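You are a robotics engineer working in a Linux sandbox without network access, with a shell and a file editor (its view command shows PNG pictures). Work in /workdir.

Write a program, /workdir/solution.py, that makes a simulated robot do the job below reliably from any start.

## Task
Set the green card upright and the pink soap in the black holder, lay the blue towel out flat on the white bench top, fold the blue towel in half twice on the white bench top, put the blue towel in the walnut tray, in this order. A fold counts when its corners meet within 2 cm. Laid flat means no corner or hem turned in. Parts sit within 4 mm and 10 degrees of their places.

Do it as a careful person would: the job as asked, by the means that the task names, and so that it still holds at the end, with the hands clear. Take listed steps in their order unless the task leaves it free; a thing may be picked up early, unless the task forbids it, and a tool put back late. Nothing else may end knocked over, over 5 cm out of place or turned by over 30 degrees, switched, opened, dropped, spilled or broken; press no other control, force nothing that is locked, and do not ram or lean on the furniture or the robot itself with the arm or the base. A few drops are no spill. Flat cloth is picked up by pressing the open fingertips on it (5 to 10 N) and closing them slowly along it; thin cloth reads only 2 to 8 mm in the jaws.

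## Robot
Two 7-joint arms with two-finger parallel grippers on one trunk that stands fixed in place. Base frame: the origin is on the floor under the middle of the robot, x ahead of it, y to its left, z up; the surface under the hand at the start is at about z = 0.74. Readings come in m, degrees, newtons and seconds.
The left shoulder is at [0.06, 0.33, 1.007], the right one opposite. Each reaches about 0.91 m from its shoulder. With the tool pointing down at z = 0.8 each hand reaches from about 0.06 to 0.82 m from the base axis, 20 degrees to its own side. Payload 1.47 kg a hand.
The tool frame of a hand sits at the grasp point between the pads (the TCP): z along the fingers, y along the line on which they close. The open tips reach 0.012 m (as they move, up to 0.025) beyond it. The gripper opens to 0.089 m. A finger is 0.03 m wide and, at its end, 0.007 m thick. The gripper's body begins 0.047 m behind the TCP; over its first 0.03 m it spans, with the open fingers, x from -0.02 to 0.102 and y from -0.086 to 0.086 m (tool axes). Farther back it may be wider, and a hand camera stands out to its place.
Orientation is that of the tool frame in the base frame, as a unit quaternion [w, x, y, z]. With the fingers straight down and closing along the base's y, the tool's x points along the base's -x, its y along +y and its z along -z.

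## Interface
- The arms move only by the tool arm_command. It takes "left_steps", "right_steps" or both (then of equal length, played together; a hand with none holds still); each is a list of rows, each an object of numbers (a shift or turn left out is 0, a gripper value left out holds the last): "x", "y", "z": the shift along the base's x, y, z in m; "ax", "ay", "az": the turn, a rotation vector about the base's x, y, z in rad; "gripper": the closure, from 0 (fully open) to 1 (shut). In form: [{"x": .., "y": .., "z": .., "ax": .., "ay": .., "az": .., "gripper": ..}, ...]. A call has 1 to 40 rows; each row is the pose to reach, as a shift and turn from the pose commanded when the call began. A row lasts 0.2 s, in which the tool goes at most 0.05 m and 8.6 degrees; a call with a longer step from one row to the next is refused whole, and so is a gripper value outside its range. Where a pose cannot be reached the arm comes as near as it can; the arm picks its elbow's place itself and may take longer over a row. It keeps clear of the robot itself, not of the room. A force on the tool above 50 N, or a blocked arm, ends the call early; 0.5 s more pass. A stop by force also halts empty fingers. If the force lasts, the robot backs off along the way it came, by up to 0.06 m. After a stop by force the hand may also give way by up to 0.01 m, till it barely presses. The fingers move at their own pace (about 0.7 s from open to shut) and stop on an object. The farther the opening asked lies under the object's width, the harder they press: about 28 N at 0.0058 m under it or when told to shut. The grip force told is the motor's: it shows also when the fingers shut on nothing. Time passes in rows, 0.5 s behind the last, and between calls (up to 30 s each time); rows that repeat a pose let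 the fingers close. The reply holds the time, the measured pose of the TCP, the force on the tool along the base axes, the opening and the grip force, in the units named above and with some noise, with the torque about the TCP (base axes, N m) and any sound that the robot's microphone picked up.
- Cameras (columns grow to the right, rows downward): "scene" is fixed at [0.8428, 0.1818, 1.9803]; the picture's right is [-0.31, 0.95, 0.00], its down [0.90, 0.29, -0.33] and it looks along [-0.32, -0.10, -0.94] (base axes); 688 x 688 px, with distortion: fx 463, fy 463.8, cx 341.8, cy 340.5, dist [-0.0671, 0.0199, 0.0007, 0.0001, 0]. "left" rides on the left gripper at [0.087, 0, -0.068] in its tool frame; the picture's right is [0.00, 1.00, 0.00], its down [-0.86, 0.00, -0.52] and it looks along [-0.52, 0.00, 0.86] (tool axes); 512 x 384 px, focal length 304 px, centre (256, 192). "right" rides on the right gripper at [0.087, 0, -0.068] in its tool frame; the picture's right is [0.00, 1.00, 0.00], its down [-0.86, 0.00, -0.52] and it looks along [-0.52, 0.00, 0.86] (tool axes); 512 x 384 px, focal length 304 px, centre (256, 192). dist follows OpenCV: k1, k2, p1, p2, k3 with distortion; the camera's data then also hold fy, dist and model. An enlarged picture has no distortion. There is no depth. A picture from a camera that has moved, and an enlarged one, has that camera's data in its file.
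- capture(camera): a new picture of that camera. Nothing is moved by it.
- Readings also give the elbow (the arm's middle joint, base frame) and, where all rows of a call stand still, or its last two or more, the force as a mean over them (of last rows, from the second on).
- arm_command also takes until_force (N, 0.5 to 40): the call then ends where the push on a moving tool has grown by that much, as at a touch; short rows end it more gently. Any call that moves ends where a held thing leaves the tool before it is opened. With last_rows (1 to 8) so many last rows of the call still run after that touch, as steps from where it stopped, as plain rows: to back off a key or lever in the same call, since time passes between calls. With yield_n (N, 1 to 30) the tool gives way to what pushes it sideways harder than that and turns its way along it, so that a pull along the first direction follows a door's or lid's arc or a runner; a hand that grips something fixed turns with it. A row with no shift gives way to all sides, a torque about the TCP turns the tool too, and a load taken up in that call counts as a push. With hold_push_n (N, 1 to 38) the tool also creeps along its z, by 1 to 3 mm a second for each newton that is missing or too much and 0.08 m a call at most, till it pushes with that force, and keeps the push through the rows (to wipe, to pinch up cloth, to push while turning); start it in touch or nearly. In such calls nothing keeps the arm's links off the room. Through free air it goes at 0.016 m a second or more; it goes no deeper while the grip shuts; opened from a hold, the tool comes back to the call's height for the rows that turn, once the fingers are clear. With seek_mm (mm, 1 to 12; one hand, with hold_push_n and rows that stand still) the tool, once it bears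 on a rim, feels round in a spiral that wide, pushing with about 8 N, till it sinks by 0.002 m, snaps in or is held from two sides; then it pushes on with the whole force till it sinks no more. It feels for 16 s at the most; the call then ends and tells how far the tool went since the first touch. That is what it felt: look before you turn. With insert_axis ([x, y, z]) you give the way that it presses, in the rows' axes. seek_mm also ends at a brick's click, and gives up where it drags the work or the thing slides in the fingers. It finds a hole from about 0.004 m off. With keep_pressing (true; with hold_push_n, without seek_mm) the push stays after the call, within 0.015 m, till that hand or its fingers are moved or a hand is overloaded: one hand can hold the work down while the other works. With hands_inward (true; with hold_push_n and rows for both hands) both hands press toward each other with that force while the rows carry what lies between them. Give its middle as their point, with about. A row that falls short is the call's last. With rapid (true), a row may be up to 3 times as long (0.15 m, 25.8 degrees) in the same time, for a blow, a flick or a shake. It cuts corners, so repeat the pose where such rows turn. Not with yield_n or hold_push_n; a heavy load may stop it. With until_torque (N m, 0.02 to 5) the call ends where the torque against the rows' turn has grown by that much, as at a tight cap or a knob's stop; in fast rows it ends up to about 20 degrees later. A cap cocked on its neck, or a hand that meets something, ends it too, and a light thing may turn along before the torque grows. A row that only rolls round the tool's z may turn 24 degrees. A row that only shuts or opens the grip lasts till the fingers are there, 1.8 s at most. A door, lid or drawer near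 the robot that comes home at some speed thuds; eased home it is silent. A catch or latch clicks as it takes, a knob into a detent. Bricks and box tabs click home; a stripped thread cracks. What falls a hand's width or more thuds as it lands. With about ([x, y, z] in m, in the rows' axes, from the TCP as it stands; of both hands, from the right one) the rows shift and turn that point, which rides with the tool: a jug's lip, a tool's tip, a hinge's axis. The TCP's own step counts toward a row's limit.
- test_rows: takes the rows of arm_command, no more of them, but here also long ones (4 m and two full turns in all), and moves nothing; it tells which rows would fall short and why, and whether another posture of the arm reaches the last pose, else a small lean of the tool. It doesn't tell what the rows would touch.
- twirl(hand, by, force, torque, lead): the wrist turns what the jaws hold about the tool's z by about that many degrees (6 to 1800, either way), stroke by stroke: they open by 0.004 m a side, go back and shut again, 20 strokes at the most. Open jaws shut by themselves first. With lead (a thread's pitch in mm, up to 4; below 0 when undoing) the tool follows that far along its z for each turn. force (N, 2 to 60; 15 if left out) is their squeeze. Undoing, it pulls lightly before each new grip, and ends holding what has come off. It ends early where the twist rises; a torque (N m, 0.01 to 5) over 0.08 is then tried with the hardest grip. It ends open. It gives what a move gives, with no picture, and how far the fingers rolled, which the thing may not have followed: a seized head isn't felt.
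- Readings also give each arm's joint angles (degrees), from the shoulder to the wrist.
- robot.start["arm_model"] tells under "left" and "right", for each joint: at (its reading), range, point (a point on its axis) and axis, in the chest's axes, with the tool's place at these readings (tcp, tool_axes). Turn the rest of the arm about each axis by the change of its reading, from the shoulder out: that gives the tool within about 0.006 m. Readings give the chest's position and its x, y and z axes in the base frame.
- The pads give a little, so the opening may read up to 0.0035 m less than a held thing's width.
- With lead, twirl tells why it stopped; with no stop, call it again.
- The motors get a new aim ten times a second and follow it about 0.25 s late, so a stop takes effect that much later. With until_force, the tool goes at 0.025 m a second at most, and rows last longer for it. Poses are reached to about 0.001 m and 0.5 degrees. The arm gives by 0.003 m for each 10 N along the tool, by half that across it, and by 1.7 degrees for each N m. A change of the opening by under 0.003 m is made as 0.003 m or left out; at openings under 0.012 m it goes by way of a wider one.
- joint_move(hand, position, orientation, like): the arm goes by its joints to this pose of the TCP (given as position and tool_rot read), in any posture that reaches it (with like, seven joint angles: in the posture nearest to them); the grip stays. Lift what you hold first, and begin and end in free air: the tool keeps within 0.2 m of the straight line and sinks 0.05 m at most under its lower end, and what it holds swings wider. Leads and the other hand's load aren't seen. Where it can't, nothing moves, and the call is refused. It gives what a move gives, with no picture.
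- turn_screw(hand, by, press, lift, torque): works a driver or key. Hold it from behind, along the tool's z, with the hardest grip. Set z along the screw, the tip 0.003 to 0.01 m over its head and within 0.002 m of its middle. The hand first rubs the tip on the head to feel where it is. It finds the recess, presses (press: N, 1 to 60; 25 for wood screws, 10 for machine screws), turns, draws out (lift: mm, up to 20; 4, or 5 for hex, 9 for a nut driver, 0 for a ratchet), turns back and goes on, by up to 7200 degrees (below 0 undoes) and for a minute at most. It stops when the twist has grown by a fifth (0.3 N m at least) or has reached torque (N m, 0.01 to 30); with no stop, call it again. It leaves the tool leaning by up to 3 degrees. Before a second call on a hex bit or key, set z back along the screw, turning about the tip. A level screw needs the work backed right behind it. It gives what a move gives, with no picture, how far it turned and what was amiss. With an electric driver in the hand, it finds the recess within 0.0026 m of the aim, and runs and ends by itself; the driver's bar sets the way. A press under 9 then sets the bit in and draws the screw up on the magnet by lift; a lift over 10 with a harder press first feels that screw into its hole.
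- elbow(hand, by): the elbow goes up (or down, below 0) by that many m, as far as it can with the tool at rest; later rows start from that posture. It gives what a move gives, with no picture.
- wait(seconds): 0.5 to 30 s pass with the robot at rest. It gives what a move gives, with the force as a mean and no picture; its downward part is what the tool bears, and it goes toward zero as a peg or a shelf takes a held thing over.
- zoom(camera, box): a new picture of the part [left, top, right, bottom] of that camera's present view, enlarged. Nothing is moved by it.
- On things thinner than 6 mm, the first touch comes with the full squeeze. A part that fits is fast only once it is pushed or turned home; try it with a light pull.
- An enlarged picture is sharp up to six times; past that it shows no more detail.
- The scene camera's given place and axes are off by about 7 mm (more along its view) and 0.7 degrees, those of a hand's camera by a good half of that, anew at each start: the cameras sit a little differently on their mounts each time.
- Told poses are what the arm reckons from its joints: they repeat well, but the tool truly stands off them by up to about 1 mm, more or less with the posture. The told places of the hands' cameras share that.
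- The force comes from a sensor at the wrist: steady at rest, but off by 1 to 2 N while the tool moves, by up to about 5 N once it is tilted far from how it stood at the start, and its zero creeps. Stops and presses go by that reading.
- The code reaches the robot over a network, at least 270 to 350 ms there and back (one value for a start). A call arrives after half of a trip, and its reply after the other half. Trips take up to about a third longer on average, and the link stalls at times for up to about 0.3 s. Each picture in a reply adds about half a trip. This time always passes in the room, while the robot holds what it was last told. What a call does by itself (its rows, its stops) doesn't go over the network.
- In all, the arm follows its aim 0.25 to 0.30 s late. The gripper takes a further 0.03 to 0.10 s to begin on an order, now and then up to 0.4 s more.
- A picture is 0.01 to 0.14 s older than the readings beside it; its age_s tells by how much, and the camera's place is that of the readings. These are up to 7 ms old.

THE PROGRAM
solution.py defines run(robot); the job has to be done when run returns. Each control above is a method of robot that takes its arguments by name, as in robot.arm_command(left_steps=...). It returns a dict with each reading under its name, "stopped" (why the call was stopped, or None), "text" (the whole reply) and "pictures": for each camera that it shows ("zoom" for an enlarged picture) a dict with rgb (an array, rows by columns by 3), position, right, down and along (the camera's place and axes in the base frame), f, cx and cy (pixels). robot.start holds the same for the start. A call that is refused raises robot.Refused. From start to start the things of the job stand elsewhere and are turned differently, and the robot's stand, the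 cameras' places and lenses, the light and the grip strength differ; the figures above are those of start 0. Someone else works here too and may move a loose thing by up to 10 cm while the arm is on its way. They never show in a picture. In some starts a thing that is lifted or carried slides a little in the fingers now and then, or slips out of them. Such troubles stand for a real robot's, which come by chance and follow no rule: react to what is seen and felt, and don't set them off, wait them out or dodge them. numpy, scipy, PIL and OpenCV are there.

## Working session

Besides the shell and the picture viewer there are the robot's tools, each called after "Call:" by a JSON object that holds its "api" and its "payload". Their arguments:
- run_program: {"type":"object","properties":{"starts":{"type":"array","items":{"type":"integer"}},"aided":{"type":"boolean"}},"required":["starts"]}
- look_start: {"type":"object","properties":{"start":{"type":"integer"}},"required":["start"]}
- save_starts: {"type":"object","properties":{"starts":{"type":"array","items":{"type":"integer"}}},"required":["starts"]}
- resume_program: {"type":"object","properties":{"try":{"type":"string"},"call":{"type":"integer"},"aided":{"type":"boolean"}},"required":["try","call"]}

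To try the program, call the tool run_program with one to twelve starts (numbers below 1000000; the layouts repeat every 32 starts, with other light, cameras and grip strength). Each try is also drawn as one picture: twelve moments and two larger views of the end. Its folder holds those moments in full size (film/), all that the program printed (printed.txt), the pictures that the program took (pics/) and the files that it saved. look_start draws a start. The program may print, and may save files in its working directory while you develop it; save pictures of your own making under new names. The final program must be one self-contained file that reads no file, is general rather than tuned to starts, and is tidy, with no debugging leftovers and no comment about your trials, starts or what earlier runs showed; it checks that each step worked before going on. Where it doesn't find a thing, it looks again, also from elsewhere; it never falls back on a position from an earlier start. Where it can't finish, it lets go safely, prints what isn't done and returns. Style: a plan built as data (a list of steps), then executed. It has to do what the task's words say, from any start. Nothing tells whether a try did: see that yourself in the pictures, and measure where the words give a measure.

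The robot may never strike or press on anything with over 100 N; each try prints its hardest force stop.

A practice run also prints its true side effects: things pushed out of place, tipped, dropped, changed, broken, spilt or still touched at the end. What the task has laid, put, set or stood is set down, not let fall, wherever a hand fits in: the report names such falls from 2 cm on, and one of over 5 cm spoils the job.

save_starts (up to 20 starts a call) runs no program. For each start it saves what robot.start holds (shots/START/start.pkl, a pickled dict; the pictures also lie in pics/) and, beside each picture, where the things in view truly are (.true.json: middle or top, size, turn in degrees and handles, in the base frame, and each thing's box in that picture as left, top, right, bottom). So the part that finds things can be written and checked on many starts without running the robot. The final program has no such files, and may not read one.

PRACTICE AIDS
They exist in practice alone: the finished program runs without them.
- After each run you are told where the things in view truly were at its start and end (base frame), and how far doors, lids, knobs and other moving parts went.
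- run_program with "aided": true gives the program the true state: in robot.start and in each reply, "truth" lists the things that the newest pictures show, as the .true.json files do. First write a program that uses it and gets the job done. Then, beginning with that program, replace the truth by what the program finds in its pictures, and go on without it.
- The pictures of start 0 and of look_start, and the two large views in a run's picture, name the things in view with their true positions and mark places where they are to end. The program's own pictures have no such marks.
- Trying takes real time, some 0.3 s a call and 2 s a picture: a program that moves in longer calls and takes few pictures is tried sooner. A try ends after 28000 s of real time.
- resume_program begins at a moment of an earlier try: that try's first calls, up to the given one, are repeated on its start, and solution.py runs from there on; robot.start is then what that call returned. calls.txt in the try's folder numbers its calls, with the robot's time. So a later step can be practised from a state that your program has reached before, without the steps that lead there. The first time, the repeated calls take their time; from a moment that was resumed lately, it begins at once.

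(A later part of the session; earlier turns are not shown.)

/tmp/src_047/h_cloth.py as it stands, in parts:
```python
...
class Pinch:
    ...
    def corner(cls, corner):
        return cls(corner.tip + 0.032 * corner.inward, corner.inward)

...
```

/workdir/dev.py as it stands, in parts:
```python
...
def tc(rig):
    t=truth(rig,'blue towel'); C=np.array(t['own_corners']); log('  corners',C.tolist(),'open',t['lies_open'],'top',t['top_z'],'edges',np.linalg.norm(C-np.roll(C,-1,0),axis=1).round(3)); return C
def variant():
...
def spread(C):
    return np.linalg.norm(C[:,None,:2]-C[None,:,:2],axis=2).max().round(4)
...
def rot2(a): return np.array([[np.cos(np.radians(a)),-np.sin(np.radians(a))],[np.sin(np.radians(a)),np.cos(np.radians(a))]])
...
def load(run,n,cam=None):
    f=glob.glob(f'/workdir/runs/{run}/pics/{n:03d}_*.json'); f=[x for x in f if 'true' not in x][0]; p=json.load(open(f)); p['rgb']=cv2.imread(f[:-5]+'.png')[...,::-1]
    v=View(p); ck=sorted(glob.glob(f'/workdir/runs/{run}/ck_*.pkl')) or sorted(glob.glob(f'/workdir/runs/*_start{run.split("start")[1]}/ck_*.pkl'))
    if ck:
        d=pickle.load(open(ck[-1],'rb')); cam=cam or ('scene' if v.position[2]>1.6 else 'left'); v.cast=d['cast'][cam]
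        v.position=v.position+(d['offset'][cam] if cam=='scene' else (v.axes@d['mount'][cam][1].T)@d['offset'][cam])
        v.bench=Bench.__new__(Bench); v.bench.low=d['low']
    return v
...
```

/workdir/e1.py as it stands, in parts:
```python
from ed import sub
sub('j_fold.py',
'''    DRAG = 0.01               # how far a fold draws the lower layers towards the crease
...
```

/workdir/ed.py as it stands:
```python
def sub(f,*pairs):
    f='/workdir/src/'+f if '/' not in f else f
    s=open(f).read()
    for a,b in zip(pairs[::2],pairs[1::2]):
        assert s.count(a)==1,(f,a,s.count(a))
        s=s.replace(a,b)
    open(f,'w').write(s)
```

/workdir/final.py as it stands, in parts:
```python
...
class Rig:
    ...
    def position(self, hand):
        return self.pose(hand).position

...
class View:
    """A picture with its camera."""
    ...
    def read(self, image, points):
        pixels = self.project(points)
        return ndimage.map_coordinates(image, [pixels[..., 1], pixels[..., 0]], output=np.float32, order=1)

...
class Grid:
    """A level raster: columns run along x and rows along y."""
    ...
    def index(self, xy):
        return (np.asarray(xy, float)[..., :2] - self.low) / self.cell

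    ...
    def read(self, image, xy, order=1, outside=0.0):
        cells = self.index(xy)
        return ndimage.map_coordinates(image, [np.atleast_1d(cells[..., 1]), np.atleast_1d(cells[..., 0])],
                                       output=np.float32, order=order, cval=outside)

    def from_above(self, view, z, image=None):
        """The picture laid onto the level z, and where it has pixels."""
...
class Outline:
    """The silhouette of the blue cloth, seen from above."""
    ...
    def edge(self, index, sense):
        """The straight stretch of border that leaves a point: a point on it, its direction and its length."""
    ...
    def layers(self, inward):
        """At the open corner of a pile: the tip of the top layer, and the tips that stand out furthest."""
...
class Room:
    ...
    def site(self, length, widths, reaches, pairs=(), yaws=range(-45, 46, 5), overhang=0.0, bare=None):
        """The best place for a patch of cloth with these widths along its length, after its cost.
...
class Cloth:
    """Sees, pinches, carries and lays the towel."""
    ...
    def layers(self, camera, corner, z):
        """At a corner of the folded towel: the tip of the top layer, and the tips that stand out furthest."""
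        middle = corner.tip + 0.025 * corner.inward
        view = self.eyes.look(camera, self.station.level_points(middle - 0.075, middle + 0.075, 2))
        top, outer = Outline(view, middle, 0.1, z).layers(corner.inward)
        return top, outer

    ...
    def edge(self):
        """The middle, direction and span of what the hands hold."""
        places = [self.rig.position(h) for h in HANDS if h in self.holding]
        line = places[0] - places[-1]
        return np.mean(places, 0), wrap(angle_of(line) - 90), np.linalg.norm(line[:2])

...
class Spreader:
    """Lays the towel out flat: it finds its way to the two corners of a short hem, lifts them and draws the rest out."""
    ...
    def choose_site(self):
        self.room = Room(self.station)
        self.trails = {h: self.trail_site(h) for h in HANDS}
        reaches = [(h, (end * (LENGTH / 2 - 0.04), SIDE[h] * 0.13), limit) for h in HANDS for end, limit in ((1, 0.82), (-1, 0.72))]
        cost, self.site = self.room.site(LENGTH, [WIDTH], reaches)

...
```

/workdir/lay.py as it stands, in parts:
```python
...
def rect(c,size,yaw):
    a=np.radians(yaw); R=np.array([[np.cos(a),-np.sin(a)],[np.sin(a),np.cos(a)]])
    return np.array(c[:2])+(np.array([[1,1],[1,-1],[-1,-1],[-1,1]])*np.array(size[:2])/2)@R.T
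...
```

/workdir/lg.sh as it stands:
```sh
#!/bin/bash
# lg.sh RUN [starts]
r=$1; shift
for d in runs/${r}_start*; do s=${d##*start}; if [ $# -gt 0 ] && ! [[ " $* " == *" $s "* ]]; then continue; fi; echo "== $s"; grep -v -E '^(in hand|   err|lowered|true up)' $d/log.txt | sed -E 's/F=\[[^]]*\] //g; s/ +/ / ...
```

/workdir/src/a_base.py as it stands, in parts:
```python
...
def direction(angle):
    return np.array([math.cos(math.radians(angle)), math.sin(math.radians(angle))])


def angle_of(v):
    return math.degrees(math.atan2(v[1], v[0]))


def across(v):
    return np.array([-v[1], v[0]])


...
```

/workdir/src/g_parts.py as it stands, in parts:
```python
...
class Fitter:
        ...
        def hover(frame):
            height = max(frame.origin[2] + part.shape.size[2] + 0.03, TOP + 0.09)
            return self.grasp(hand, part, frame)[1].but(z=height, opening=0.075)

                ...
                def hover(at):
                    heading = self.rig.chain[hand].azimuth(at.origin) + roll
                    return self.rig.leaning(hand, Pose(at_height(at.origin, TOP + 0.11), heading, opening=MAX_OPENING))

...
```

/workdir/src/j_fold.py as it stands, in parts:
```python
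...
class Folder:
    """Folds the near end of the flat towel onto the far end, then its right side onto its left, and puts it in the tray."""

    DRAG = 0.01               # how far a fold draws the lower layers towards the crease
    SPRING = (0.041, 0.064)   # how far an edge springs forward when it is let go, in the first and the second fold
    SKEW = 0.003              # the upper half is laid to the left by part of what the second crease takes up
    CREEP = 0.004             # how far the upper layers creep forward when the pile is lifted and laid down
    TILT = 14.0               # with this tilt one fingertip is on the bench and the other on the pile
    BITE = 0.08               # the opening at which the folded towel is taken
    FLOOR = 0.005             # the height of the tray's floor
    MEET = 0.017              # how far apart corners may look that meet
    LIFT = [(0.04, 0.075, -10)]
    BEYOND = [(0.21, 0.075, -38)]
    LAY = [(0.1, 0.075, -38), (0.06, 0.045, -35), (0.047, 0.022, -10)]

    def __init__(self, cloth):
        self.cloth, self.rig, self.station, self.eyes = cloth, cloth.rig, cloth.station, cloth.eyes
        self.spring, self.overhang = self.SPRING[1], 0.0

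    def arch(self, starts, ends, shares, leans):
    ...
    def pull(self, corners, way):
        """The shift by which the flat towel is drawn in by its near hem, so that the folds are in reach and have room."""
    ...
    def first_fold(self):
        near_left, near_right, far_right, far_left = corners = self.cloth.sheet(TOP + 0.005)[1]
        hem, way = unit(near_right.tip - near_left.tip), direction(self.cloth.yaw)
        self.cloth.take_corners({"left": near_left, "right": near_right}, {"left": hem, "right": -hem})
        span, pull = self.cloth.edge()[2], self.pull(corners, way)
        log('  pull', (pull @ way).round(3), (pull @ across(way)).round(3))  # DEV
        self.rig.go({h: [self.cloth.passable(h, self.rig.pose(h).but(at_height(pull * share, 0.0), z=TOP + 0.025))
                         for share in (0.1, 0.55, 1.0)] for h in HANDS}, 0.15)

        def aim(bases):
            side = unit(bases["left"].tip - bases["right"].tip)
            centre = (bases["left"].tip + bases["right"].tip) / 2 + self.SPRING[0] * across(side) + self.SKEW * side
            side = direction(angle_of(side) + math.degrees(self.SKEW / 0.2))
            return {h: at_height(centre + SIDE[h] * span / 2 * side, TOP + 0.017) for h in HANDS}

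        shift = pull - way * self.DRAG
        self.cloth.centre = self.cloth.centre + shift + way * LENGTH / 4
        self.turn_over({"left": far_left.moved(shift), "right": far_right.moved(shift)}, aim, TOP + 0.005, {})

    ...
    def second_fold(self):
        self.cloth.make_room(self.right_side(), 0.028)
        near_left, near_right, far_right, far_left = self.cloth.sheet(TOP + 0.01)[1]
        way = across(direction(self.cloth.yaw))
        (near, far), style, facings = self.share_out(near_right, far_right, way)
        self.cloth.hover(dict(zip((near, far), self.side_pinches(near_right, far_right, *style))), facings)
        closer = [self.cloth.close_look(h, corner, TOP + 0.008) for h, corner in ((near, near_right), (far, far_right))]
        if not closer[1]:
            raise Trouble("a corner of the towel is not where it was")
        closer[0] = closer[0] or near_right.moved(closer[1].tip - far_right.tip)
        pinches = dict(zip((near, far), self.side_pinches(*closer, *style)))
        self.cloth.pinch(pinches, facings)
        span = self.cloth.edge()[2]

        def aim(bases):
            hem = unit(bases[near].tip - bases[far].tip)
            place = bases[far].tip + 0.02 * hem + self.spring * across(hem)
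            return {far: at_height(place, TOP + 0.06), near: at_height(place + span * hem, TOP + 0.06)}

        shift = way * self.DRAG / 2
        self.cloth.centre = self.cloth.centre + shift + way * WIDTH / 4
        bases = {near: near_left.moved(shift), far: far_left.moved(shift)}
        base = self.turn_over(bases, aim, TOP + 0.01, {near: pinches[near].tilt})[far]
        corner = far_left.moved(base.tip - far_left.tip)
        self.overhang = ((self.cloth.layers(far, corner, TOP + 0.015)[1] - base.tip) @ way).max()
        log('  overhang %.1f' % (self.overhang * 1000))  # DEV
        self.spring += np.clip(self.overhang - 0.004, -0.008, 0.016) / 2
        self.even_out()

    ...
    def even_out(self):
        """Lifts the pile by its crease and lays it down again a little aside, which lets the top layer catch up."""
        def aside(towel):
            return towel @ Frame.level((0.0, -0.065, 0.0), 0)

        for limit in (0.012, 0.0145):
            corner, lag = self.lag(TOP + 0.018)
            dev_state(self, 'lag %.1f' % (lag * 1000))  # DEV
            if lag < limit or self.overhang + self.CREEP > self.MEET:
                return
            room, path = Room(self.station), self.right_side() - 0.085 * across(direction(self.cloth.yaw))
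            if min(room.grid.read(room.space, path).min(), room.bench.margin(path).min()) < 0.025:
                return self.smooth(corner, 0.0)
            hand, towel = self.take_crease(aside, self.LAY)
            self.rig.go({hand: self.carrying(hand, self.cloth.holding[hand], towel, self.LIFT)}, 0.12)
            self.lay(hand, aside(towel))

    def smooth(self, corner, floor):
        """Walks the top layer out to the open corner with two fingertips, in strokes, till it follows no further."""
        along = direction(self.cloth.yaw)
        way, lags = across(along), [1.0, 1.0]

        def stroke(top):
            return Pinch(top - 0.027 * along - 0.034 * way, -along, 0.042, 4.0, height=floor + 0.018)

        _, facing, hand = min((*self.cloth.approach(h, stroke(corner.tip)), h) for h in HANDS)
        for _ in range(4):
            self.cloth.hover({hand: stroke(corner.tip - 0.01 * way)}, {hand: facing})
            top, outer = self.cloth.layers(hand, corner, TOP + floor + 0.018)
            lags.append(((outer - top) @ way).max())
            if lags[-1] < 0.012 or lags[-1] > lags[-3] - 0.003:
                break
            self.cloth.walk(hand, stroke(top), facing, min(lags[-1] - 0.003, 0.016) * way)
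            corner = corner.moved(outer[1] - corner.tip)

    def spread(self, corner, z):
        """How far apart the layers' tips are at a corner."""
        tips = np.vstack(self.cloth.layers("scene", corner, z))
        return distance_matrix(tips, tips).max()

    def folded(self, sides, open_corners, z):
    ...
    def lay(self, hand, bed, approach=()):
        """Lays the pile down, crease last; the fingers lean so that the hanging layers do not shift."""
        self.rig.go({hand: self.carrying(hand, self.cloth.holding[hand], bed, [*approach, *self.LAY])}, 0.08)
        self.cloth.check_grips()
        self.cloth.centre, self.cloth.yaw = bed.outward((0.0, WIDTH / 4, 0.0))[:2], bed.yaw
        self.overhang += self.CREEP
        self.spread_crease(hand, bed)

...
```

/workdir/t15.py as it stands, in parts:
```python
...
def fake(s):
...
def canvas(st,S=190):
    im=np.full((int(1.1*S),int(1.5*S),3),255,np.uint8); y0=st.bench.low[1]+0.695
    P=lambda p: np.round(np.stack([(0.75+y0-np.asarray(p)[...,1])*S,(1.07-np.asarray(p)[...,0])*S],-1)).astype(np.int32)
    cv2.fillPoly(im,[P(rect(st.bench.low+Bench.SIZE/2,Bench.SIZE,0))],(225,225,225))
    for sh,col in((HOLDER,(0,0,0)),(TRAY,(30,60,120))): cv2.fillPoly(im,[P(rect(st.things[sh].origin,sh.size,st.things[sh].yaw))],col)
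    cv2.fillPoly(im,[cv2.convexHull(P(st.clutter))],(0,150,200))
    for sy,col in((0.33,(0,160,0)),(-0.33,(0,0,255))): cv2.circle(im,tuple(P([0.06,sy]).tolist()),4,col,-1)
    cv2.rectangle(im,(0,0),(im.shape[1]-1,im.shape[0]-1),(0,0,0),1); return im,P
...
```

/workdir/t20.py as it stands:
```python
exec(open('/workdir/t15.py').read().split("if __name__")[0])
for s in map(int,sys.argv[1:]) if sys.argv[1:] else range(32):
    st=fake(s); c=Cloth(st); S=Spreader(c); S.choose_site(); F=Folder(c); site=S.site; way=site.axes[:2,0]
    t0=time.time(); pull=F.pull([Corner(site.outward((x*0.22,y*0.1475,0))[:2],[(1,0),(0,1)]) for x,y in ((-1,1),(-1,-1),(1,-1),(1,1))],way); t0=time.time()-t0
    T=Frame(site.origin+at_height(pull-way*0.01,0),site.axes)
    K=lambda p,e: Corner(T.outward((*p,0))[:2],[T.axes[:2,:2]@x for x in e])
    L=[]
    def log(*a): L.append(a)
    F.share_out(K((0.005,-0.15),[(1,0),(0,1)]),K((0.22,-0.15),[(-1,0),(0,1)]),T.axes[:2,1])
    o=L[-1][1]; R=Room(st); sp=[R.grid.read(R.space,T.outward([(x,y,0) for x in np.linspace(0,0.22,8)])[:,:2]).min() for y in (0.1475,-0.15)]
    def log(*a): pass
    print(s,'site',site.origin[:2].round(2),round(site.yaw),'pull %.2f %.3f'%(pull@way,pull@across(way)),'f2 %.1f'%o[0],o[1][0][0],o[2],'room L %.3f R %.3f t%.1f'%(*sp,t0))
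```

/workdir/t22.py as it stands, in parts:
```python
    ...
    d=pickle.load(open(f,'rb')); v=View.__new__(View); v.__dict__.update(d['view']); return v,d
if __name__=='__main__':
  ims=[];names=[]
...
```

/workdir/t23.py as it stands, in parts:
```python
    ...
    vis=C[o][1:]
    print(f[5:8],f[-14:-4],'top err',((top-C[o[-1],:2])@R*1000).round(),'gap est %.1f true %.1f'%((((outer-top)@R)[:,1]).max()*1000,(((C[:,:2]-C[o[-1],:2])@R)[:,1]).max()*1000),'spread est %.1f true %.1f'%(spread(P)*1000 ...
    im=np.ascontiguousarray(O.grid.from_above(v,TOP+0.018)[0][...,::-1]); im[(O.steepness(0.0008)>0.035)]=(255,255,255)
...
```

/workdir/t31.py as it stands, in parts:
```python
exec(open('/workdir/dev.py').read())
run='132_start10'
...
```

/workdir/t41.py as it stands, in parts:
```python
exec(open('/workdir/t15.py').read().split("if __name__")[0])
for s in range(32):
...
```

```bash
cd /workdir; cat > t43.py <<'E'
exec(open('/workdir/dev.py').read())
import sys
def cases():
    for f in sorted(glob.glob('runs/*/l_*.pkl')):
        d=pickle.load(open(f,'rb')); t=d['truth']
        if not t or 'own_corners' not in t: continue
        C=np.array(t['own_corners'])
        if spread(C)>0.1: continue
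        v=View.__new__(View); v.__dict__.update(d['view']); yield f,d,v,C[np.argsort(C[:,2])]
if __name__=='__main__':
  ims=[]; seen=set()
  for f,d,v,C in cases():
    key=(f.split('/')[1].split('start')[1],f[-9:],tuple(C.round(3).ravel()))
    if key in seen: continue
    seen.add(key)
    middle=d['base']+0.025*d['inward']; O=Outline(v,middle,0.1,d['z']); R=rot2(d['yaw'])
    try: top,outer=O.layers(d['inward'])
    except Trouble: continue
    P=np.vstack([top,outer]); print(f[5:],'tray' if C[0,2]>TOP+0.006 else '    ','est %.1f true %.1f'%(spread(P)*1000,spread(C)*1000),'lag %.1f true %.1f'%(((outer-top)@R)[:,1].max()*1000,((C[:,:2]-C[-1,:2])@R)[:,1].max()*1000))
    g=Grid(C[:,:2].mean(0)-0.04,C[:,:2].mean(0)+0.04,0.0004); im=np.ascontiguousarray(g.from_above(v,d['z'])[0][...,::-1]); im=np.clip(im*(200/max(np.percentile(im,90),60)),0,255).astype(np.uint8)
    Q=lambda p: tuple(np.round(g.index(p)).astype(int).tolist())
    for i,c in enumerate(C):
        ray=c-v.position; p=v.position+ray*(d['z']-v.position[2])/ray[2]; cv2.circle(im,Q(p[:2]),2,[(0,0,255),(0,165,255),(0,255,255),(0,255,0)][i],-1)
    cv2.drawMarker(im,Q(top),(255,255,255),0,8); [cv2.drawMarker(im,Q(o),(0,0,0),1,6) for o in outer]
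    cv2.putText(im,'%s %s %.0f/%.0f'%(f.split('/')[1].replace('start',''),f.split('/')[2][2:7],spread(P)*1000,spread(C)*1000),(2,12),0,0.42,(0,0,255),1); ims.append(im[:200,:200])
  ims=ims[-54:]; ims+=[ims[0]*0]*(-len(ims)%9); cv2.imwrite('v/a.png',np.vstack([np.hstack(ims[i:i+9]) for i in range(0,len(ims),9)]))
E
python3 t43.py | awk '{print}' | tail -70
```

```text
112_start3/l_232_right.pkl tray est 13.7 true 18.4 lag 13.3 true 13.5
112_start3/l_237_right.pkl tray est 15.3 true 19.2 lag 13.3 true 14.6
112_start3/l_242_right.pkl tray est 15.1 true 17.0 lag 12.6 true 11.6
112_start3/l_249_scene.pkl tray est 17.2 true 17.0 lag 16.2 true 12.0
113_start6/l_215_left.pkl      est 8.6 true 23.0 lag 8.1 true 12.0
113_start6/l_224_left.pkl      est 9.8 true 24.0 lag 9.5 true 13.0
113_start6/l_230_scene.pkl      est 12.9 true 24.0 lag 12.9 true 13.0
118_start12/l_234_right.pkl      est 23.7 true 22.8 lag 21.1 true 22.5
118_start12/l_244_right.pkl      est 24.5 true 19.9 lag 19.3 true 19.5
118_start12/l_249_right.pkl      est 18.0 true 17.5 lag 17.5 true 15.6
118_start12/l_254_right.pkl      est 16.5 true 14.0 lag 9.3 true 4.5
118_start12/l_259_right.pkl      est 23.3 true 15.0 lag 10.2 true 2.5
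118_start12/l_264_scene.pkl      est 15.0 true 15.0 lag 1.5 true 3.5
118_start12/l_279_right.pkl tray est 17.7 true 11.7 lag 9.1 true 10.0
118_start12/l_284_right.pkl tray est 18.6 true 11.7 lag 8.5 true 10.2
118_start12/l_291_scene.pkl tray est 13.2 true 11.7 lag 11.6 true 10.4
132_start10/l_293_left.pkl      est 14.8 true 18.1 lag 14.7 true 18.0
132_start10/l_298_scene.pkl      est 14.3 true 18.1 lag 13.9 true 18.0
132_start10/l_317_scene.pkl tray est 14.2 true 18.4 lag 13.9 true 13.9
132_start10/l_414_left.pkl      est 21.3 true 26.0 lag 19.8 true 23.8
132_start10/l_418_scene.pkl      est 22.6 true 26.0 lag 18.5 true 23.6
132_start10/l_433_scene.pkl tray est 28.9 true 34.0 lag 28.6 true 33.4
132_start10/l_436_left.pkl tray est 29.5 true 34.0 lag 29.5 true 33.4
132_start10/l_441_left.pkl tray est 26.6 true 30.1 lag 26.1 true 29.0
132_start10/l_446_left.pkl      est 24.9 true 29.4 lag 23.8 true 27.5
132_start10/l_451_left.pkl      est 22.9 true 27.0 lag 21.4 true 24.2
132_start10/l_459_scene.pkl      est 24.9 true 27.6 lag 22.5 true 25.5
132_start19/l_169_right.pkl      est 16.0 true 16.1 lag 16.0 true 16.0
132_start19/l_173_scene.pkl      est 12.8 true 16.1 lag 12.7 true 16.1
132_start19/l_187_scene.pkl      est 13.7 true 16.3 lag 13.5 true 16.0
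132_start19/l_205_scene.pkl tray est 3.0 true 11.2 lag 0.5 true 11.1
132_start27/l_401_right.pkl      est 13.1 true 32.4 lag 10.8 true 15.9
132_start27/l_406_scene.pkl      est 18.3 true 32.4 lag 17.4 true 15.8
132_start28/l_166_left.pkl      est 15.3 true 19.3 lag 15.2 true 17.7
132_start28/l_170_scene.pkl      est 16.7 true 19.3 lag 16.5 true 17.7
132_start28/l_185_scene.pkl      est 15.6 true 21.0 lag 15.5 true 16.9
132_start28/l_201_scene.pkl      est 16.3 true 19.3 lag 16.3 true 16.1
132_start28/l_215_scene.pkl tray est 15.5 true 12.8 lag 15.5 true 10.0
132_start28/l_217_right.pkl tray est 6.7 true 12.8 lag 6.0 true 10.0
132_start31/l_186_left.pkl      est 25.7 true 18.4 lag 12.2 true 15.1
132_start31/l_190_scene.pkl      est 14.7 true 18.4 lag 14.7 true 15.1
132_start31/l_209_scene.pkl tray est 14.8 true 16.5 lag 14.8 true 11.0
132_start31/l_211_right.pkl tray est 9.2 true 16.5 lag 8.4 true 11.0
132_start31/l_409_left.pkl      est 19.7 true 16.5 lag 12.6 true 15.8
132_start31/l_413_scene.pkl      est 16.9 true 16.5 lag 15.5 true 15.9
132_start31/l_427_scene.pkl      est 14.2 true 13.6 lag 13.9 true 13.1
132_start31/l_445_scene.pkl tray est 14.7 true 11.7 lag 9.7 true 7.6
132_start6/l_161_left.pkl      est 16.8 true 16.5 lag 15.6 true 16.4
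132_start6/l_166_scene.pkl      est 17.5 true 16.5 lag 17.4 true 16.4
132_start6/l_180_scene.pkl      est 15.5 true 13.6 lag 15.3 true 13.4
132_start6/l_197_scene.pkl      est 13.5 true 10.4 lag 13.5 true 10.4
132_start6/l_211_scene.pkl tray est 17.4 true 8.1 lag 16.6 true 7.0
132_start6/l_213_left.pkl tray est 14.2 true 8.1 lag 5.8 true 7.0
132_start6/l_308_left.pkl      est 16.3 true 18.0 lag 16.3 true 18.0
132_start6/l_313_scene.pkl      est 19.0 true 18.0 lag 18.8 true 18.0
132_start6/l_327_scene.pkl      est 18.5 true 17.0 lag 18.5 true 16.9
132_start6/l_344_scene.pkl      est 14.4 true 12.0 lag 14.4 true 11.6
132_start6/l_358_scene.pkl tray est 18.8 true 10.0 lag 18.7 true 9.9
132_start6/l_360_left.pkl tray est 8.9 true 10.0 lag 8.0 true 9.9
132_start7/l_163_left.pkl      est 17.8 true 18.7 lag 17.6 true 16.9
132_start7/l_168_scene.pkl      est 17.2 true 18.7 lag 17.0 true 16.7
132_start7/l_182_scene.pkl      est 17.2 true 21.2 lag 17.0 true 18.3
132_start7/l_185_left.pkl      est 17.1 true 21.2 lag 17.0 true 18.3
132_start7/l_190_left.pkl      est 15.8 true 18.4 lag 15.4 true 0.0
132_start7/l_195_left.pkl      est 12.6 true 16.4 lag 11.5 true 0.0
132_start7/l_200_scene.pkl      est 12.8 true 16.4 lag 12.5 true 0.0
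132_start7/l_214_scene.pkl tray est 15.7 true 18.4 lag 15.6 true 12.0
132_start7/l_216_left.pkl tray est 12.0 true 18.4 lag 12.0 true 12.0
132_start7/l_221_left.pkl tray est 9.6 true 19.0 lag 9.4 true 9.8
132_start7/l_228_scene.pkl tray est 11.7 true 19.0 lag 11.5 true 9.9
```

View /workdir/v/a.png

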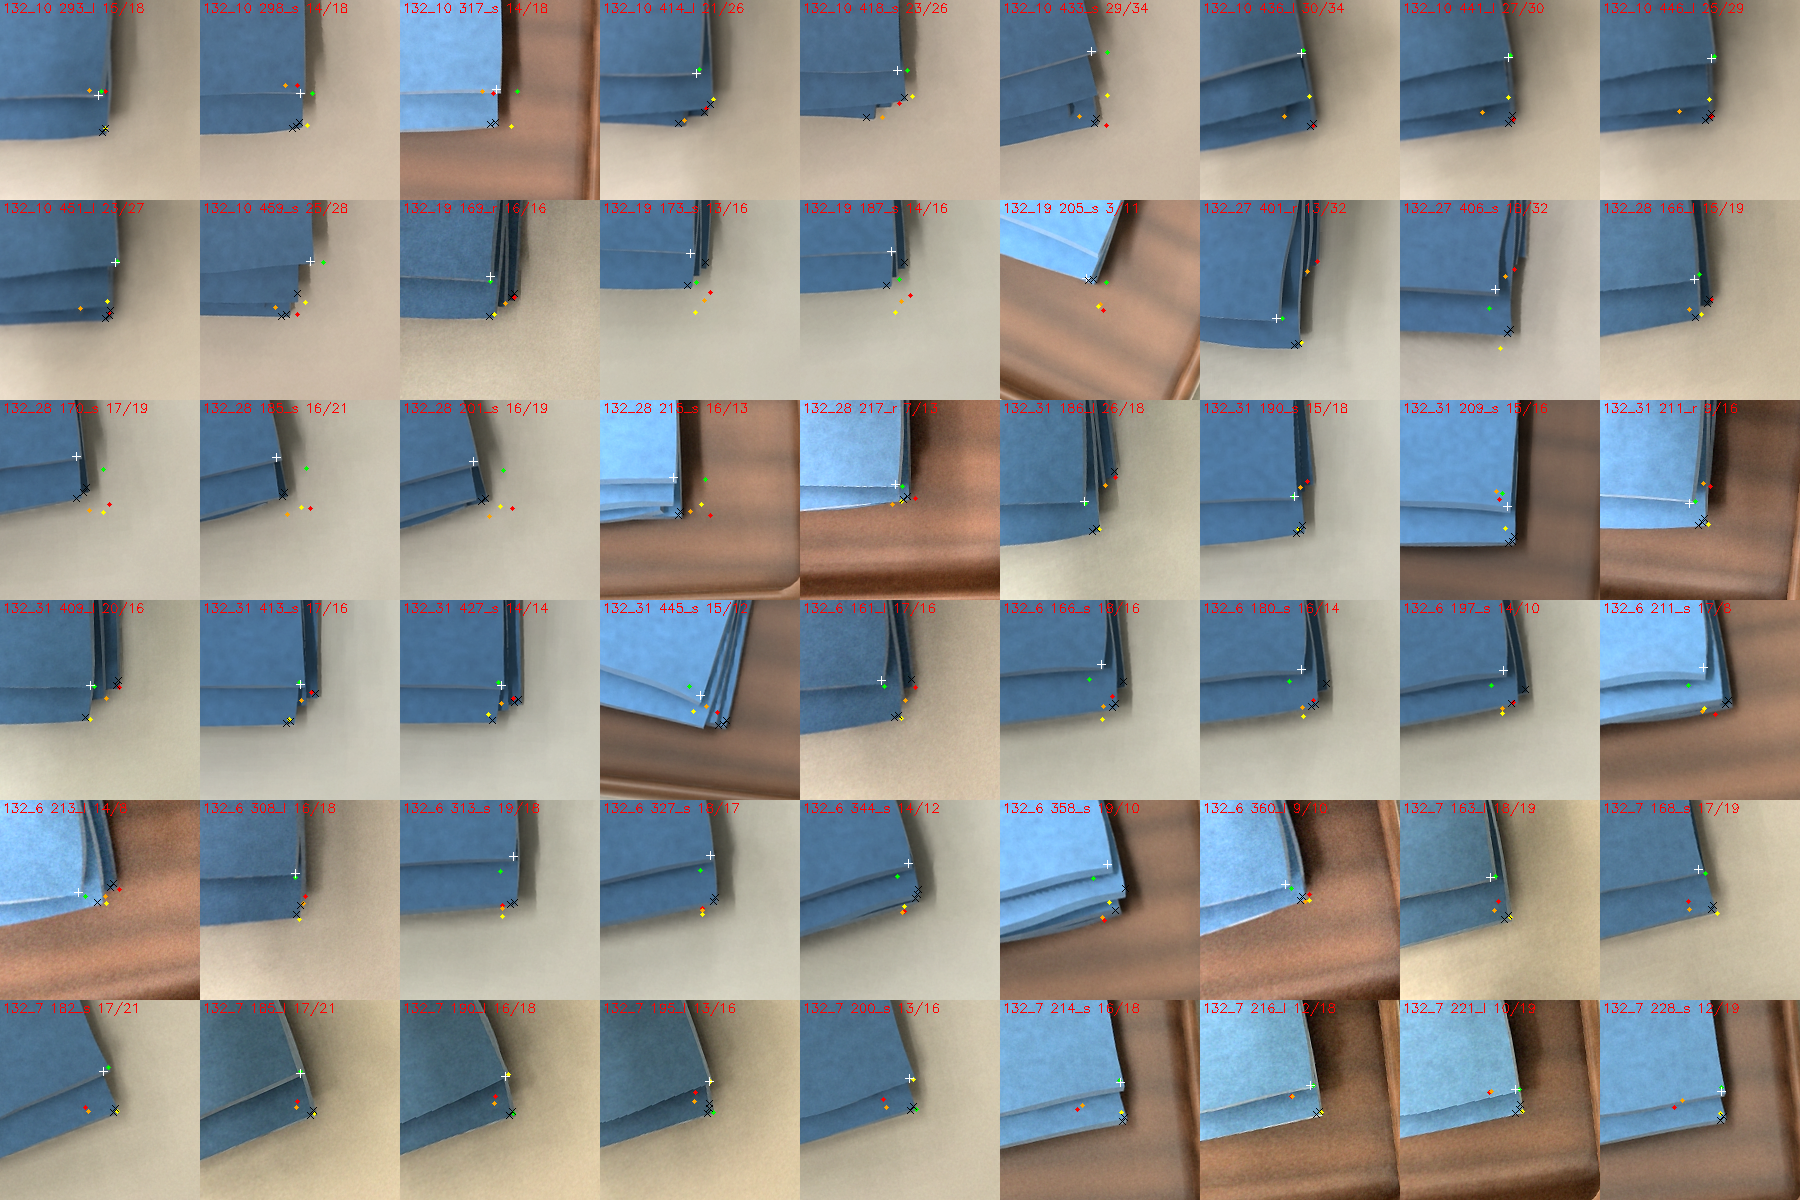

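```bash
cd /workdir; W=200 ./lg.sh 132 7 10 28 | grep -v -E 'TEXT|survey|look|close|TRAIL|HELD|second |pair|stretched|plain|raised' | awk '/^==/{p=0;print} /STEP 5/{p=1} p' | grep -E '^==|carrier|pinched|lag|overhang|OVER|sides' | cut -c1-220 | head -70
```

```text
== 10
[550.6 rt1043] pinched lean [8, 14] l: p=[0.606 0.079 0.744] o=0.0109 r: p=[0.436 0.074 0.746] o=0.0121
 OVER rel [[-7, -2], [3, -70], [1, -68]] z [6, 19, 55, 74] hands [[-19, -64], [-189, -66]] seen [1.0, -0.0] base [616.0, 337.0] [0.0109, 0.0112]
 overhang 13.6
[575 rt1089] lag 13.9 layers [[0, 0], [-5, -2], [4, 11], [6, -7]] z [4, 9, 17, 30] # [0, 3, 2, 1] SPREAD 18.1 open 0.28 top 0.788
 sides [149.3 217.5 148.6 211.6] filled 1.101 yaw -1 [0.509 0.274]
 carrier [(np.float64(27.208530852918884), 'left', 180), (np.float64(27.624274689746876), 'right', 180)]
[589.9 rt1115] pinched lean [14] l: p=[0.509 0.255 0.75 ] o=0.0201 r: p=[ 0.3 -0.52 1. ] o=0.0405
[611 rt1171] tray lag 13.9 layers [[0, 0], [-4, -1], [8, 13], [11, -1]] z [8, 14, 19, 32] # [0, 3, 2, 1] SPREAD 18.4 open 0.28 top 0.782
 sides [147.3 212.4 150.2 207.8] filled 1.089 yaw -1 [ 0.471 -0.138]
 sides [147.3 213.2 151.6 207.8] filled 1.092 yaw -1 [ 0.47 -0.139]
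 sides [149.4 215.9 150.6 210. ] filled 1.093 yaw -1 [ 0.469 -0.139]
[634.0 rt1215] pinched lean [0] l: p=[0.3 0.52 1. ] o=0.0399 r: p=[ 0.56 -0.103 0.762] o=0.0068
[662.2 rt1293] pinched lean [0] l: p=[0.645 0.208 0.752] o=0.0128 r: p=[0.77 0.035 0.78 ] o=0.0032
[713.8 rt1401] pinched lean [0, 0] l: p=[0.497 0.391 0.743] o=0.0071 r: p=[0.444 0.137 0.743] o=0.0053
[761.9 rt1502] pinched lean [18, 0] l: p=[0.336 0.322 0.745] o=0.0068 r: p=[0.333 0.064 0.743] o=0.008
 sides [298.1 216.9 294.7 219. ] filled 1.028 yaw -1 [0.518 0.178]
[808.2 rt1592] pinched lean [8, 14] l: p=[0.611 0.069 0.744] o=0.0136 r: p=[0.44 0.07 0.746] o=0.0104
 OVER rel [[-7, 2], [2, -72], [1, -72]] z [9, 15, 58, 82] hands [[-19, -67], [-191, -68]] seen [1.0, 2.0] base [634.0, 325.0] [0.0136, 0.01]
 overhang 1.5
[828 rt1634] lag 18.5 layers [[0, 0], [-7, 3], [5, -6], [4, -21]] z [5, 12, 14, 26] # [3, 0, 1, 2] SPREAD 26.0 open 0.28 top 0.782
 carrier [(np.float64(19.0374870241231), 'left', 180), (np.float64(141.97179177024208), 'right', 180)]
[840.7 rt1656] pinched lean [14] l: p=[0.524 0.238 0.75 ] o=0.0163 r: p=[ 0.3 -0.519 1. ] o=0.0399
[858 rt1691] lag 28.6 layers [[0, 0], [-10, -7], [3, -14], [7, -33]] z [7, 12, 14, 24] # [3, 0, 1, 2] SPREAD 34.0 open 0.26 top 0.779
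 sides [138.4 212.8 146.2 217.2] filled 1.073 yaw 3 [0.533 0.193]
 sides [141.4 214.1 147.5 217.8] filled 1.069 yaw 3 [0.533 0.195]
== 28
[340.1 rt709] pinched lean [8, 14] l: p=[0.611 0.01 0.745] o=0.0124 r: p=[0.441 0.029 0.747] o=0.0104
 OVER rel [[-8, 1], [2, -73], [-1, -72]] z [3, 14, 55, 78] hands [[-19, -66], [-191, -65]] seen [1.0, -2.0] base [660.0, 261.0] [0.0128, 0.01]
 overhang 4.5
[360 rt751] lag 16.5 layers [[0, 0], [-7, 0], [-1, 1], [2, -17]] z [3, 12, 17, 25] # [0, 3, 2, 1] SPREAD 19.3 open 0.27 top 0.786
 carrier [(np.float64(18.984294159134684), 'left', 180), (np.float64(107.41637789568385), 'right', 180)]
[373.2 rt770] pinched lean [14] l: p=[0.539 0.188 0.749] o=0.0172 r: p=[ 0.3 -0.52 1.001] o=0.0396
[391 rt811] lag 15.5 layers [[0, 0], [-8, 0], [-2, -1], [4, -16]] z [3, 12, 17, 25] # [0, 3, 2, 1] SPREAD 21.0 open 0.26 top 0.783
 carrier [(np.float64(19.12744243736248), 'left', 180), (np.float64(24.84261669589692), 'right', 180)]
[404.4 rt834] pinched lean [14] l: p=[0.526 0.119 0.749] o=0.0177 r: p=[ 0.3 -0.52 1.001] o=0.0396
 sides [137. 208. 142. 213.9] filled 1.081 yaw -13 [0.509 0.06 ]
 carrier [(np.float64(27.268328837257823), 'left', 180), (np.float64(24.093566589587233), 'right', 180)]
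[433.8 rt901] pinched lean [14] l: p=[0.299 0.52 1. ] o=0.0396 r: p=[0.511 0.055 0.748] o=0.018
[450 rt958] tray lag 15.5 layers [[0, 0], [-7, 0], [-2, -2], [1, -10]] z [8, 17, 21, 30] # [0, 3, 2, 1] SPREAD 12.8 open 0.26 top 0.788
 sides [133.6 210.2 142.3 210.5] filled 1.088 yaw -2 [ 0.486 -0.189]
== 7
[352.7 rt744] pinched lean [0, 14] l: p=[0.594 0.163 0.745] o=0.0108 r: p=[0.428 0.197 0.745] o=0.0065
 OVER rel [[1, 2], [3, -63], [5, -64]] z [7, 13, 58, 72] hands [[-17, -59], [-186, -65]] seen [2.0, 6.0] base [658.0, 411.0] [0.0108, 0.0048]
 overhang -0.6
[376 rt796] lag 17.0 layers [[0, 0], [0, 2], [10, 2], [8, -15]] z [4, 10, 25, 27] # [1, 2, 3, 0] SPREAD 18.7 open 0.28 top 0.782
 carrier [(np.float64(18.972556360742004), 'left', 180), (np.float64(1178.2874095721843), 'right', 180)]
[388.1 rt815] pinched lean [14] l: p=[0.547 0.347 0.751] o=0.0211 r: p=[ 0.301 -0.519 1. ] o=0.0404
[402 rt846] lag 17.0 layers [[0, 0], [1, 1], [12, 3], [14, -15]] z [4, 9, 22, 28] # [1, 2, 3, 0] SPREAD 21.2 open 0.27 top 0.774
 sides [138.1 213.5 142.8 215.6] filled 1.087 yaw -14 [0.533 0.287]
 carrier [(np.float64(26.67989661015323), 'left', 180), (np.float64(111.61397700582818), 'right', 180)]
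[443.0 rt920] pinched lean [14] l: p=[0.53 0.274 0.751] o=0.0187 r: p=[ 0.301 -0.519 1. ] o=0.0404
[461 rt976] tray lag 15.6 layers [[0, 0], [2, -1], [16, 6], [17, -6]] z [9, 14, 23, 29] # [1, 2, 3, 0] SPREAD 18.4 open 0.27 top 0.78
 sides [140.2 217. 143.5 209.3] filled 1.104 yaw -9 [ 0.525 -0.014]
```

```bash
cd /workdir; python3 - <<'E'
from ed import sub
sub('j_fold.py','''    SKEW = 0.003              # the upper half is laid to the left by part of what the second crease takes up
    CREEP = 0.004             # how far the upper layers creep forward when the pile is lifted and laid down
''','',
'SPRING = (0.041, 0.064)','SPRING = (0.040, 0.064)',
'''across(side) + self.SKEW * side
            side = direction(angle_of(side) + math.degrees(self.SKEW / 0.2))
''','''across(side)
''',
'''        self.spring, self.overhang = self.SPRING[1], 0.0
''','''        self.spring, self.overhang, self.close_lag = self.SPRING[1], 0.0, None
''',
'''        self.overhang = ((self.cloth.layers(far, corner, TOP + 0.015)[1] - base.tip) @ way).max()
''','''        self.overhang, self.close_lag = ((self.cloth.layers(far, corner, TOP + 0.015)[1] - base.tip) @ way).max(), None
''',
'self.overhang + self.CREEP > self.MEET','self.overhang > self.MEET',
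'''        for _ in range(4):
            self.cloth.hover({hand: stroke(corner.tip - 0.01 * way)}, {hand: facing})
            top, outer = self.cloth.layers(hand, corner, TOP + floor + 0.018)
            lags.append(((outer - top) @ way).max())
            if lags[-1] < 0.012 or lags[-1] > lags[-3] - 0.003:
                break
''','''        while True:
            self.cloth.hover({hand: stroke(corner.tip - 0.01 * way)}, {hand: facing})
            top, outer = self.cloth.layers(hand, corner, TOP + floor + 0.018)
            self.close_lag = ((outer - top) @ way).max()
            lags.append(self.close_lag)
            if lags[-1] < 0.0125 or lags[-1] > lags[-3] - 0.003 or len(lags) > 6:
                return
''',
'''        """How far apart the layers' tips are at a corner."""
        tips = np.vstack(self.cloth.layers("scene", corner, z))
        return distance_matrix(tips, tips).max()
''','''        """How far apart the layers' tips are at a corner. The slant view adds to the lag, so one seen from close by counts."""
        top, outer = self.cloth.layers("scene", corner, z)
        if self.close_lag is not None:
            way = across(direction(self.cloth.yaw))
            top = top + way * np.clip(((outer - top) @ way).max() - self.close_lag - 0.001, 0.0, 0.01)
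        return distance_matrix([top, *outer], outer).max()
''',
'''        self.overhang += self.CREEP
''','''        self.close_lag = None
''',
'''        span, pull = self.cloth.edge()[2], self.pull(corners, way)
''','''        span, pull, self.close_lag = self.cloth.edge()[2], self.pull(corners, way), None
''')
E
time python3 t20.py
```

```text
0 site [ 0.62 -0.  ] 0 pull -0.19 0.000 f2 3.8 l (0, 0) room L 0.083 R 0.137 t0.1
1 site [0.56 0.02] 0 pull -0.15 0.000 f2 3.7 l (0, 0) room L 0.077 R 0.042 t0.1
2 site [ 0.51 -0.05] 0 pull -0.10 0.000 f2 4.0 l (0, 0) room L 0.093 R 0.061 t0.1
3 site [0.51 0.01] 0 pull -0.10 0.000 f2 3.7 l (0, 0) room L 0.089 R 0.062 t0.1
4 site [ 0.51 -0.05] 0 pull -0.10 0.000 f2 4.0 l (0, 0) room L 0.099 R 0.074 t0.1
5 site [0.55 0.03] 0 pull -0.14 0.000 f2 3.6 l (0, 0) room L 0.055 R 0.054 t0.1
6 site [0.57 0.19] -10 pull -0.14 -0.017 f2 6.1 r (8, 0) room L 0.245 R 0.044 t0.1
7 site [0.57 0.28] -10 pull -0.14 0.011 f2 10.2 r (0, 0) room L 0.032 R 0.043 t0.1
8 site [ 0.6  -0.06] -15 pull -0.01 0.002 f2 27.7 l (32, -40) room L 0.010 R 0.008 t0.1
9 site [0.59 0.28] -10 pull -0.16 0.019 f2 11.3 r (8, 0) room L 0.092 R 0.043 t0.1
10 site [0.52 0.19] -5 pull -0.10 0.004 f2 5.8 r (8, 0) room L 0.087 R 0.045 t0.1
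11 site [ 0.62 -0.12] 0 pull -0.19 0.000 f2 4.1 l (0, 0) room L 0.104 R 0.084 t0.1
12 site [ 0.53 -0.1 ] 5 pull -0.11 0.013 f2 4.5 l (0, 0) room L 0.006 R 0.034 t0.1
13 site [ 0.57 -0.  ] 0 pull -0.16 0.000 f2 3.7 l (0, 0) room L 0.152 R 0.170 t0.1
14 site [ 0.62 -0.02] 0 pull -0.17 0.007 f2 3.9 l (0, 0) room L 0.005 R 0.023 t0.1
15 site [ 0.51 -0.08] 0 pull -0.10 0.000 f2 4.2 l (0, 0) room L 0.097 R 0.066 t0.1
16 site [ 0.62 -0.  ] 0 pull -0.19 0.000 f2 3.8 l (0, 0) room L 0.110 R 0.077 t0.1
17 site [ 0.58 -0.1 ] 5 pull -0.16 0.000 f2 4.3 l (0, 0) room L 0.042 R 0.047 t0.1
18 site [0.55 0.07] 0 pull -0.14 0.006 f2 3.8 l (8, 0) room L 0.061 R 0.044 t0.1
19 site [ 0.52 -0.08] 5 pull -0.10 0.000 f2 4.6 l (0, 0) room L 0.069 R 0.061 t0.1
20 site [ 0.62 -0.04] 0 pull -0.19 0.000 f2 4.0 l (0, 0) room L 0.066 R 0.054 t0.1
21 site [0.59 0.12] 0 pull -0.18 0.000 f2 4.5 l (8, 0) room L 0.085 R 0.075 t0.1
22 site [ 0.51 -0.04] 0 pull -0.10 0.000 f2 4.0 l (0, 0) room L 0.077 R 0.058 t0.1
23 site [ 0.63 -0.04] 0 pull -0.20 0.016 f2 3.9 l (0, 0) room L 0.019 R 0.042 t0.1
24 site [0.6  0.04] -10 pull -0.17 -0.014 f2 7.3 l (8, 0) room L 0.025 R 0.028 t0.1
25 site [0.55 0.03] 0 pull -0.14 0.000 f2 3.6 l (0, 0) room L 0.057 R 0.072 t0.1
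26 site [0.54 0.08] 0 pull -0.13 0.000 f2 3.8 l (8, 0) room L 0.067 R 0.060 t0.1
27 site [ 0.57 -0.23] 0 pull -0.16 0.026 f2 7.4 l (8, -20) room L 0.031 R 0.082 t0.1
28 site [0.52 0.15] -5 pull -0.10 -0.016 f2 5.6 r (8, 0) room L 0.091 R 0.053 t0.1
29 site [ 0.65 -0.35] 15 pull -0.18 0.007 f2 259.1 l (8, -40) room L 0.033 R 0.127 t0.1
30 site [ 0.67 -0.06] 0 pull -0.19 -0.023 f2 4.2 l (0, 0) room L 0.027 R 0.155 t0.1
31 site [0.52 0.3 ] -5 pull -0.10 -0.012 f2 8.6 r (8, 0) room L 0.064 R 0.043 t0.1
real	1m11.950s
user	1m20.253s
sys	0m0.531s
```

```bash
cd /workdir; W=170 ./lg.sh 132 8 29 | grep -v -E 'TEXT|survey|look|close|TRAIL|HELD|second [0-9]|pair|stretched|plain|raised|layers|pinched' | head -120
```

```text
== 29
[0 rt0] CK 0 STEP 0 get ready
[22 rt26] CK 13 STEP 1 set the green card upright in the 
seated green card 0.9999621946420243 [ 1.7059 -0.3767 -0.1864] 1.8781476222980298 -0.17435770005189966
[73 rt82] CK 39 STEP 2 set the pink soap in the black hol
TROUBLE the pink soap is not in the hand
FAILED set the pink soap in the black holder
[107 rt115] CK 55 STEP 2 set the pink soap in the black hol
TROUBLE the pink soap is not in the hand
FAILED set the pink soap in the black holder
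[131 rt141] CK 70 STEP 2 set the pink soap in the black hol
TROUBLE the fingers met something beside the pink soap
FAILED set the pink soap in the black holder
[146 rt160] CK 77 STEP 2 set the pink soap in the black hol
seated pink soap 1.0 [-0.6773 -5.2755 2.2502] 0.10095079448172338 0.7673605058118085
[207 rt241] CK 112 STEP 3 lay the blue towel out flat
 flat site 2.58 [ 0.64 -0.35] 15
 tray gap 0.12078471159448943
 wide left {'left': (np.float64(1.1), [0.59, -0.42], 20), 'right': (np.float64(8.9), [0.53, -0.39], 180)}
 flat? [ -4. -128. -40. -161. -119. -138.] 0.985 1.078
[317 rt576] TRUE top-base L,R [[146, -56], [181, 8]] z [9, 23, 3, 3] open 0.65
FAILED lay the blue towel out flat
[317 rt576] CK 157 STEP 3 lay the blue towel out flat
 flat site 2.72 [ 0.64 -0.36] 15
 tray gap 0.1107238864992497
 flat? [ -1. -106. -7. -122. -100. -85.] 0.985 1.021
 TRUE open 0.73 top 0.781
FAILED lay the blue towel out flat
[358 rt695] CK 173 STEP 3 lay the blue towel out flat
 flat site 2.72 [ 0.64 -0.36] 15
 tray gap 0.11083968789735608
 flat? [ 1. -73. -25. -43. -61. -48.] 0.985 1.036
 TRUE open 0.84 top 0.781
FAILED lay the blue towel out flat
[399 rt786] CK 190 STEP 3 lay the blue towel out flat
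 flat site 2.66 [ 0.64 -0.35] 15
 tray gap 0.1208221050410193
 flat? [ -1. -54. -10. -56. -51. -45.] 0.985 1.033
 TRUE open 0.86 top 0.761
FAILED lay the blue towel out flat
[442 rt890] CK 207 STEP 3 lay the blue towel out flat
 flat site 2.55 [ 0.64 -0.35] 15
 tray gap 0.12082587138041177
 flat? [ 3. -77. -12. -48. -66. -41.] 0.985 1.023
 TRUE open 0.84 top 0.768
FAILED lay the blue towel out flat
[485 rt992] CK 224 STEP 3 lay the blue towel out flat
 flat site 2.55 [ 0.64 -0.35] 15
 tray gap 0.1208104883671522
TROUBLE Traceback (most recent call last):
 File "/workdir/src/k_plan.py", line 32, in attempt
 return action()
 File "/workdir/src/i_flat.py", line 205, in spread
 if self.advance():
 ~~~~~~~~~~~~^^
 File "/workdir/src/i_flat.py", line 179, in advance
 self.draw_out(span)
 ~~~~~~~~~~~~~^^^^^^
 File "/workdir/src/i_flat.py", line 162, in draw_out
 self.cloth.let_go(HANDS, sweep=0.035 * self.site.axes[:, 0])
 ~~~~~~~~~~~~~~~~~^^^^^^^^^^^^^^^^^^^^^^^^^^^^^^^^^^^^^^^^^^^
 File "/workdir/src/h_cloth.py", line 263, in let_go
 self.rig.play(rows)
 ~~~~~~~~~~~~~^^^^^^
 File "/workdir/src/b_rig.py", line 181, in play
 reply = self.call("arm_command", **{h + "_steps": s[:count] for h, s in steps.items()}, **options)
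 File "<string>", line 120, in _counted
 File "/workdir/src/b_rig.py", line 72, in call
 reply = getattr(self.robot, control)(**arguments)
 return self._answer()
 ~~~~~~~~~~~~^^
Refused: row 4 steps farther than a row can; nothing moved

 flat? [ 3. -65. -13. -30. -54. -30.] 0.985 1.035
 TRUE open 0.89 top 0.763
FAILED lay the blue towel out flat
[524 rt1087] CK 240 STEP 3 lay the blue towel out flat
 flat site 2.54 [ 0.64 -0.35] 15
 tray gap 0.12083617171170404
 flat? [ 2. 1. -11. -0. 0. -5.] 0.993 1.017
 TRUE open 1.0 top 0.751
[574 rt1190] CK 262 STEP 4 fold the blue towel in half
 pull -0.19 0.03
 sides [292.6 216.8 293.1 216.8] filled 1.025 yaw 18 [ 0.559 -0.337]
[612 rt1272] TRUE top-base L,R [[-3, 3], [5, 8]] z [3, 4, 14, 13] open 0.52
[612 rt1275] CK 282 STEP 5 fold the blue towel in half again
 tray gap 0.16108215522988573
 second fold (np.float64(200.85486446693028), ('left', 'right'), (8, -40), {'left': 180, 'right': 180})
TROUBLE an arm fell short
 sides [292.2 214.6 291.1 214.7] filled 1.028 yaw 18 [ 0.56 -0.336]
[640 rt1304] TRUE top-base L,R [[-3, 3], [5, 8]] z [3, 4, 14, 13] open 0.52
FAILED fold the blue towel in half again
 sides [293.5 215.1 292.7 218. ] filled 1.026 yaw 18 [ 0.56 -0.338]
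[646 rt1309] TRUE top-base L,R [[-3, 3], [5, 8]] z [3, 4, 14, 13] open 0.52
[646 rt1312] CK 299 STEP 5 fold the blue towel in half again
 tray gap 0.16141914455107748
 second fold (np.float64(200.4280809844704), ('left', 'right'), (8, -40), {'left': 180, 'right': 180})
TROUBLE an arm fell short
 sides [292.1 213.2 292.5 214.8] filled 1.028 yaw 17 [ 0.559 -0.337]
[674 rt1343] TRUE top-base L,R [[-3, 3], [5, 8]] z [3, 4, 14, 13] open 0.52
FAILED fold the blue towel in half again
 sides [294.9 215. 292.8 216.6] filled 1.027 yaw 17 [ 0.56 -0.338]
[674 rt1345] TRUE top-base L,R [[-3, 3], [5, 8]] z [3, 4, 14, 13] open 0.52
[674 rt1348] CK 316 STEP 5 fold the blue towel in half again
 tray gap 0.16150745995063825
 second fold (np.float64(200.3549080672393), ('left', 'right'), (8, -40), {'left': 180, 'right': 180})
TROUBLE an arm fell short
 sides [292.2 214.6 291.1 214.8] filled 1.028 yaw 18 [ 0.56 -0.336]
[698 rt1375] TRUE top-base L,R [[-3, 3], [5, 8]] z [3, 4, 14, 13] open 0.52
FAILED fold the blue towel in half again
 sides [294.9 215. 292.8 216.6] filled 1.027 yaw 17 [ 0.56 -0.338]
[698 rt1376] TRUE top-base L,R [[-3, 3], [5, 8]] z [3, 4, 14, 13] open 0.52
[698 rt1379] CK 328 STEP 5 fold the blue towel in half again
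 tray gap 0.1614577621182463
 second fold (np.float64(202.13084784413618), ('left', 'right'), (8, -40), {'left': 180, 'right': 180})
TROUBLE an arm fell short
 sides [292.9 214.6 291.1 214.9] filled 1.026 yaw 18 [ 0.559 -0.336]
```

```bash
cd /workdir; cat > t44.py <<'E'
exec(open('/workdir/t15.py').read().split("if __name__")[0])
ims=[]
for s in map(int,sys.argv[1:]):
    st=fake(s); c=Cloth(st); S=Spreader(c); S.choose_site(); im,P=canvas(st,380)
    cv2.polylines(im,[P(rect(S.site.origin,(0.44,0.295),S.site.yaw))],True,(255,100,0),2); cv2.putText(im,str(s),(5,20),0,0.7,(0,0,0),2); ims.append(im)
ims+=[ims[0]*0]*(-len(ims)%3); cv2.imwrite('v/a.png',np.vstack([np.hstack(ims[i:i+3]) for i in range(0,len(ims),3)]))
E
python3 t44.py 8 29 27 12 14 24 23 30 7
```

```text
(no output)
```

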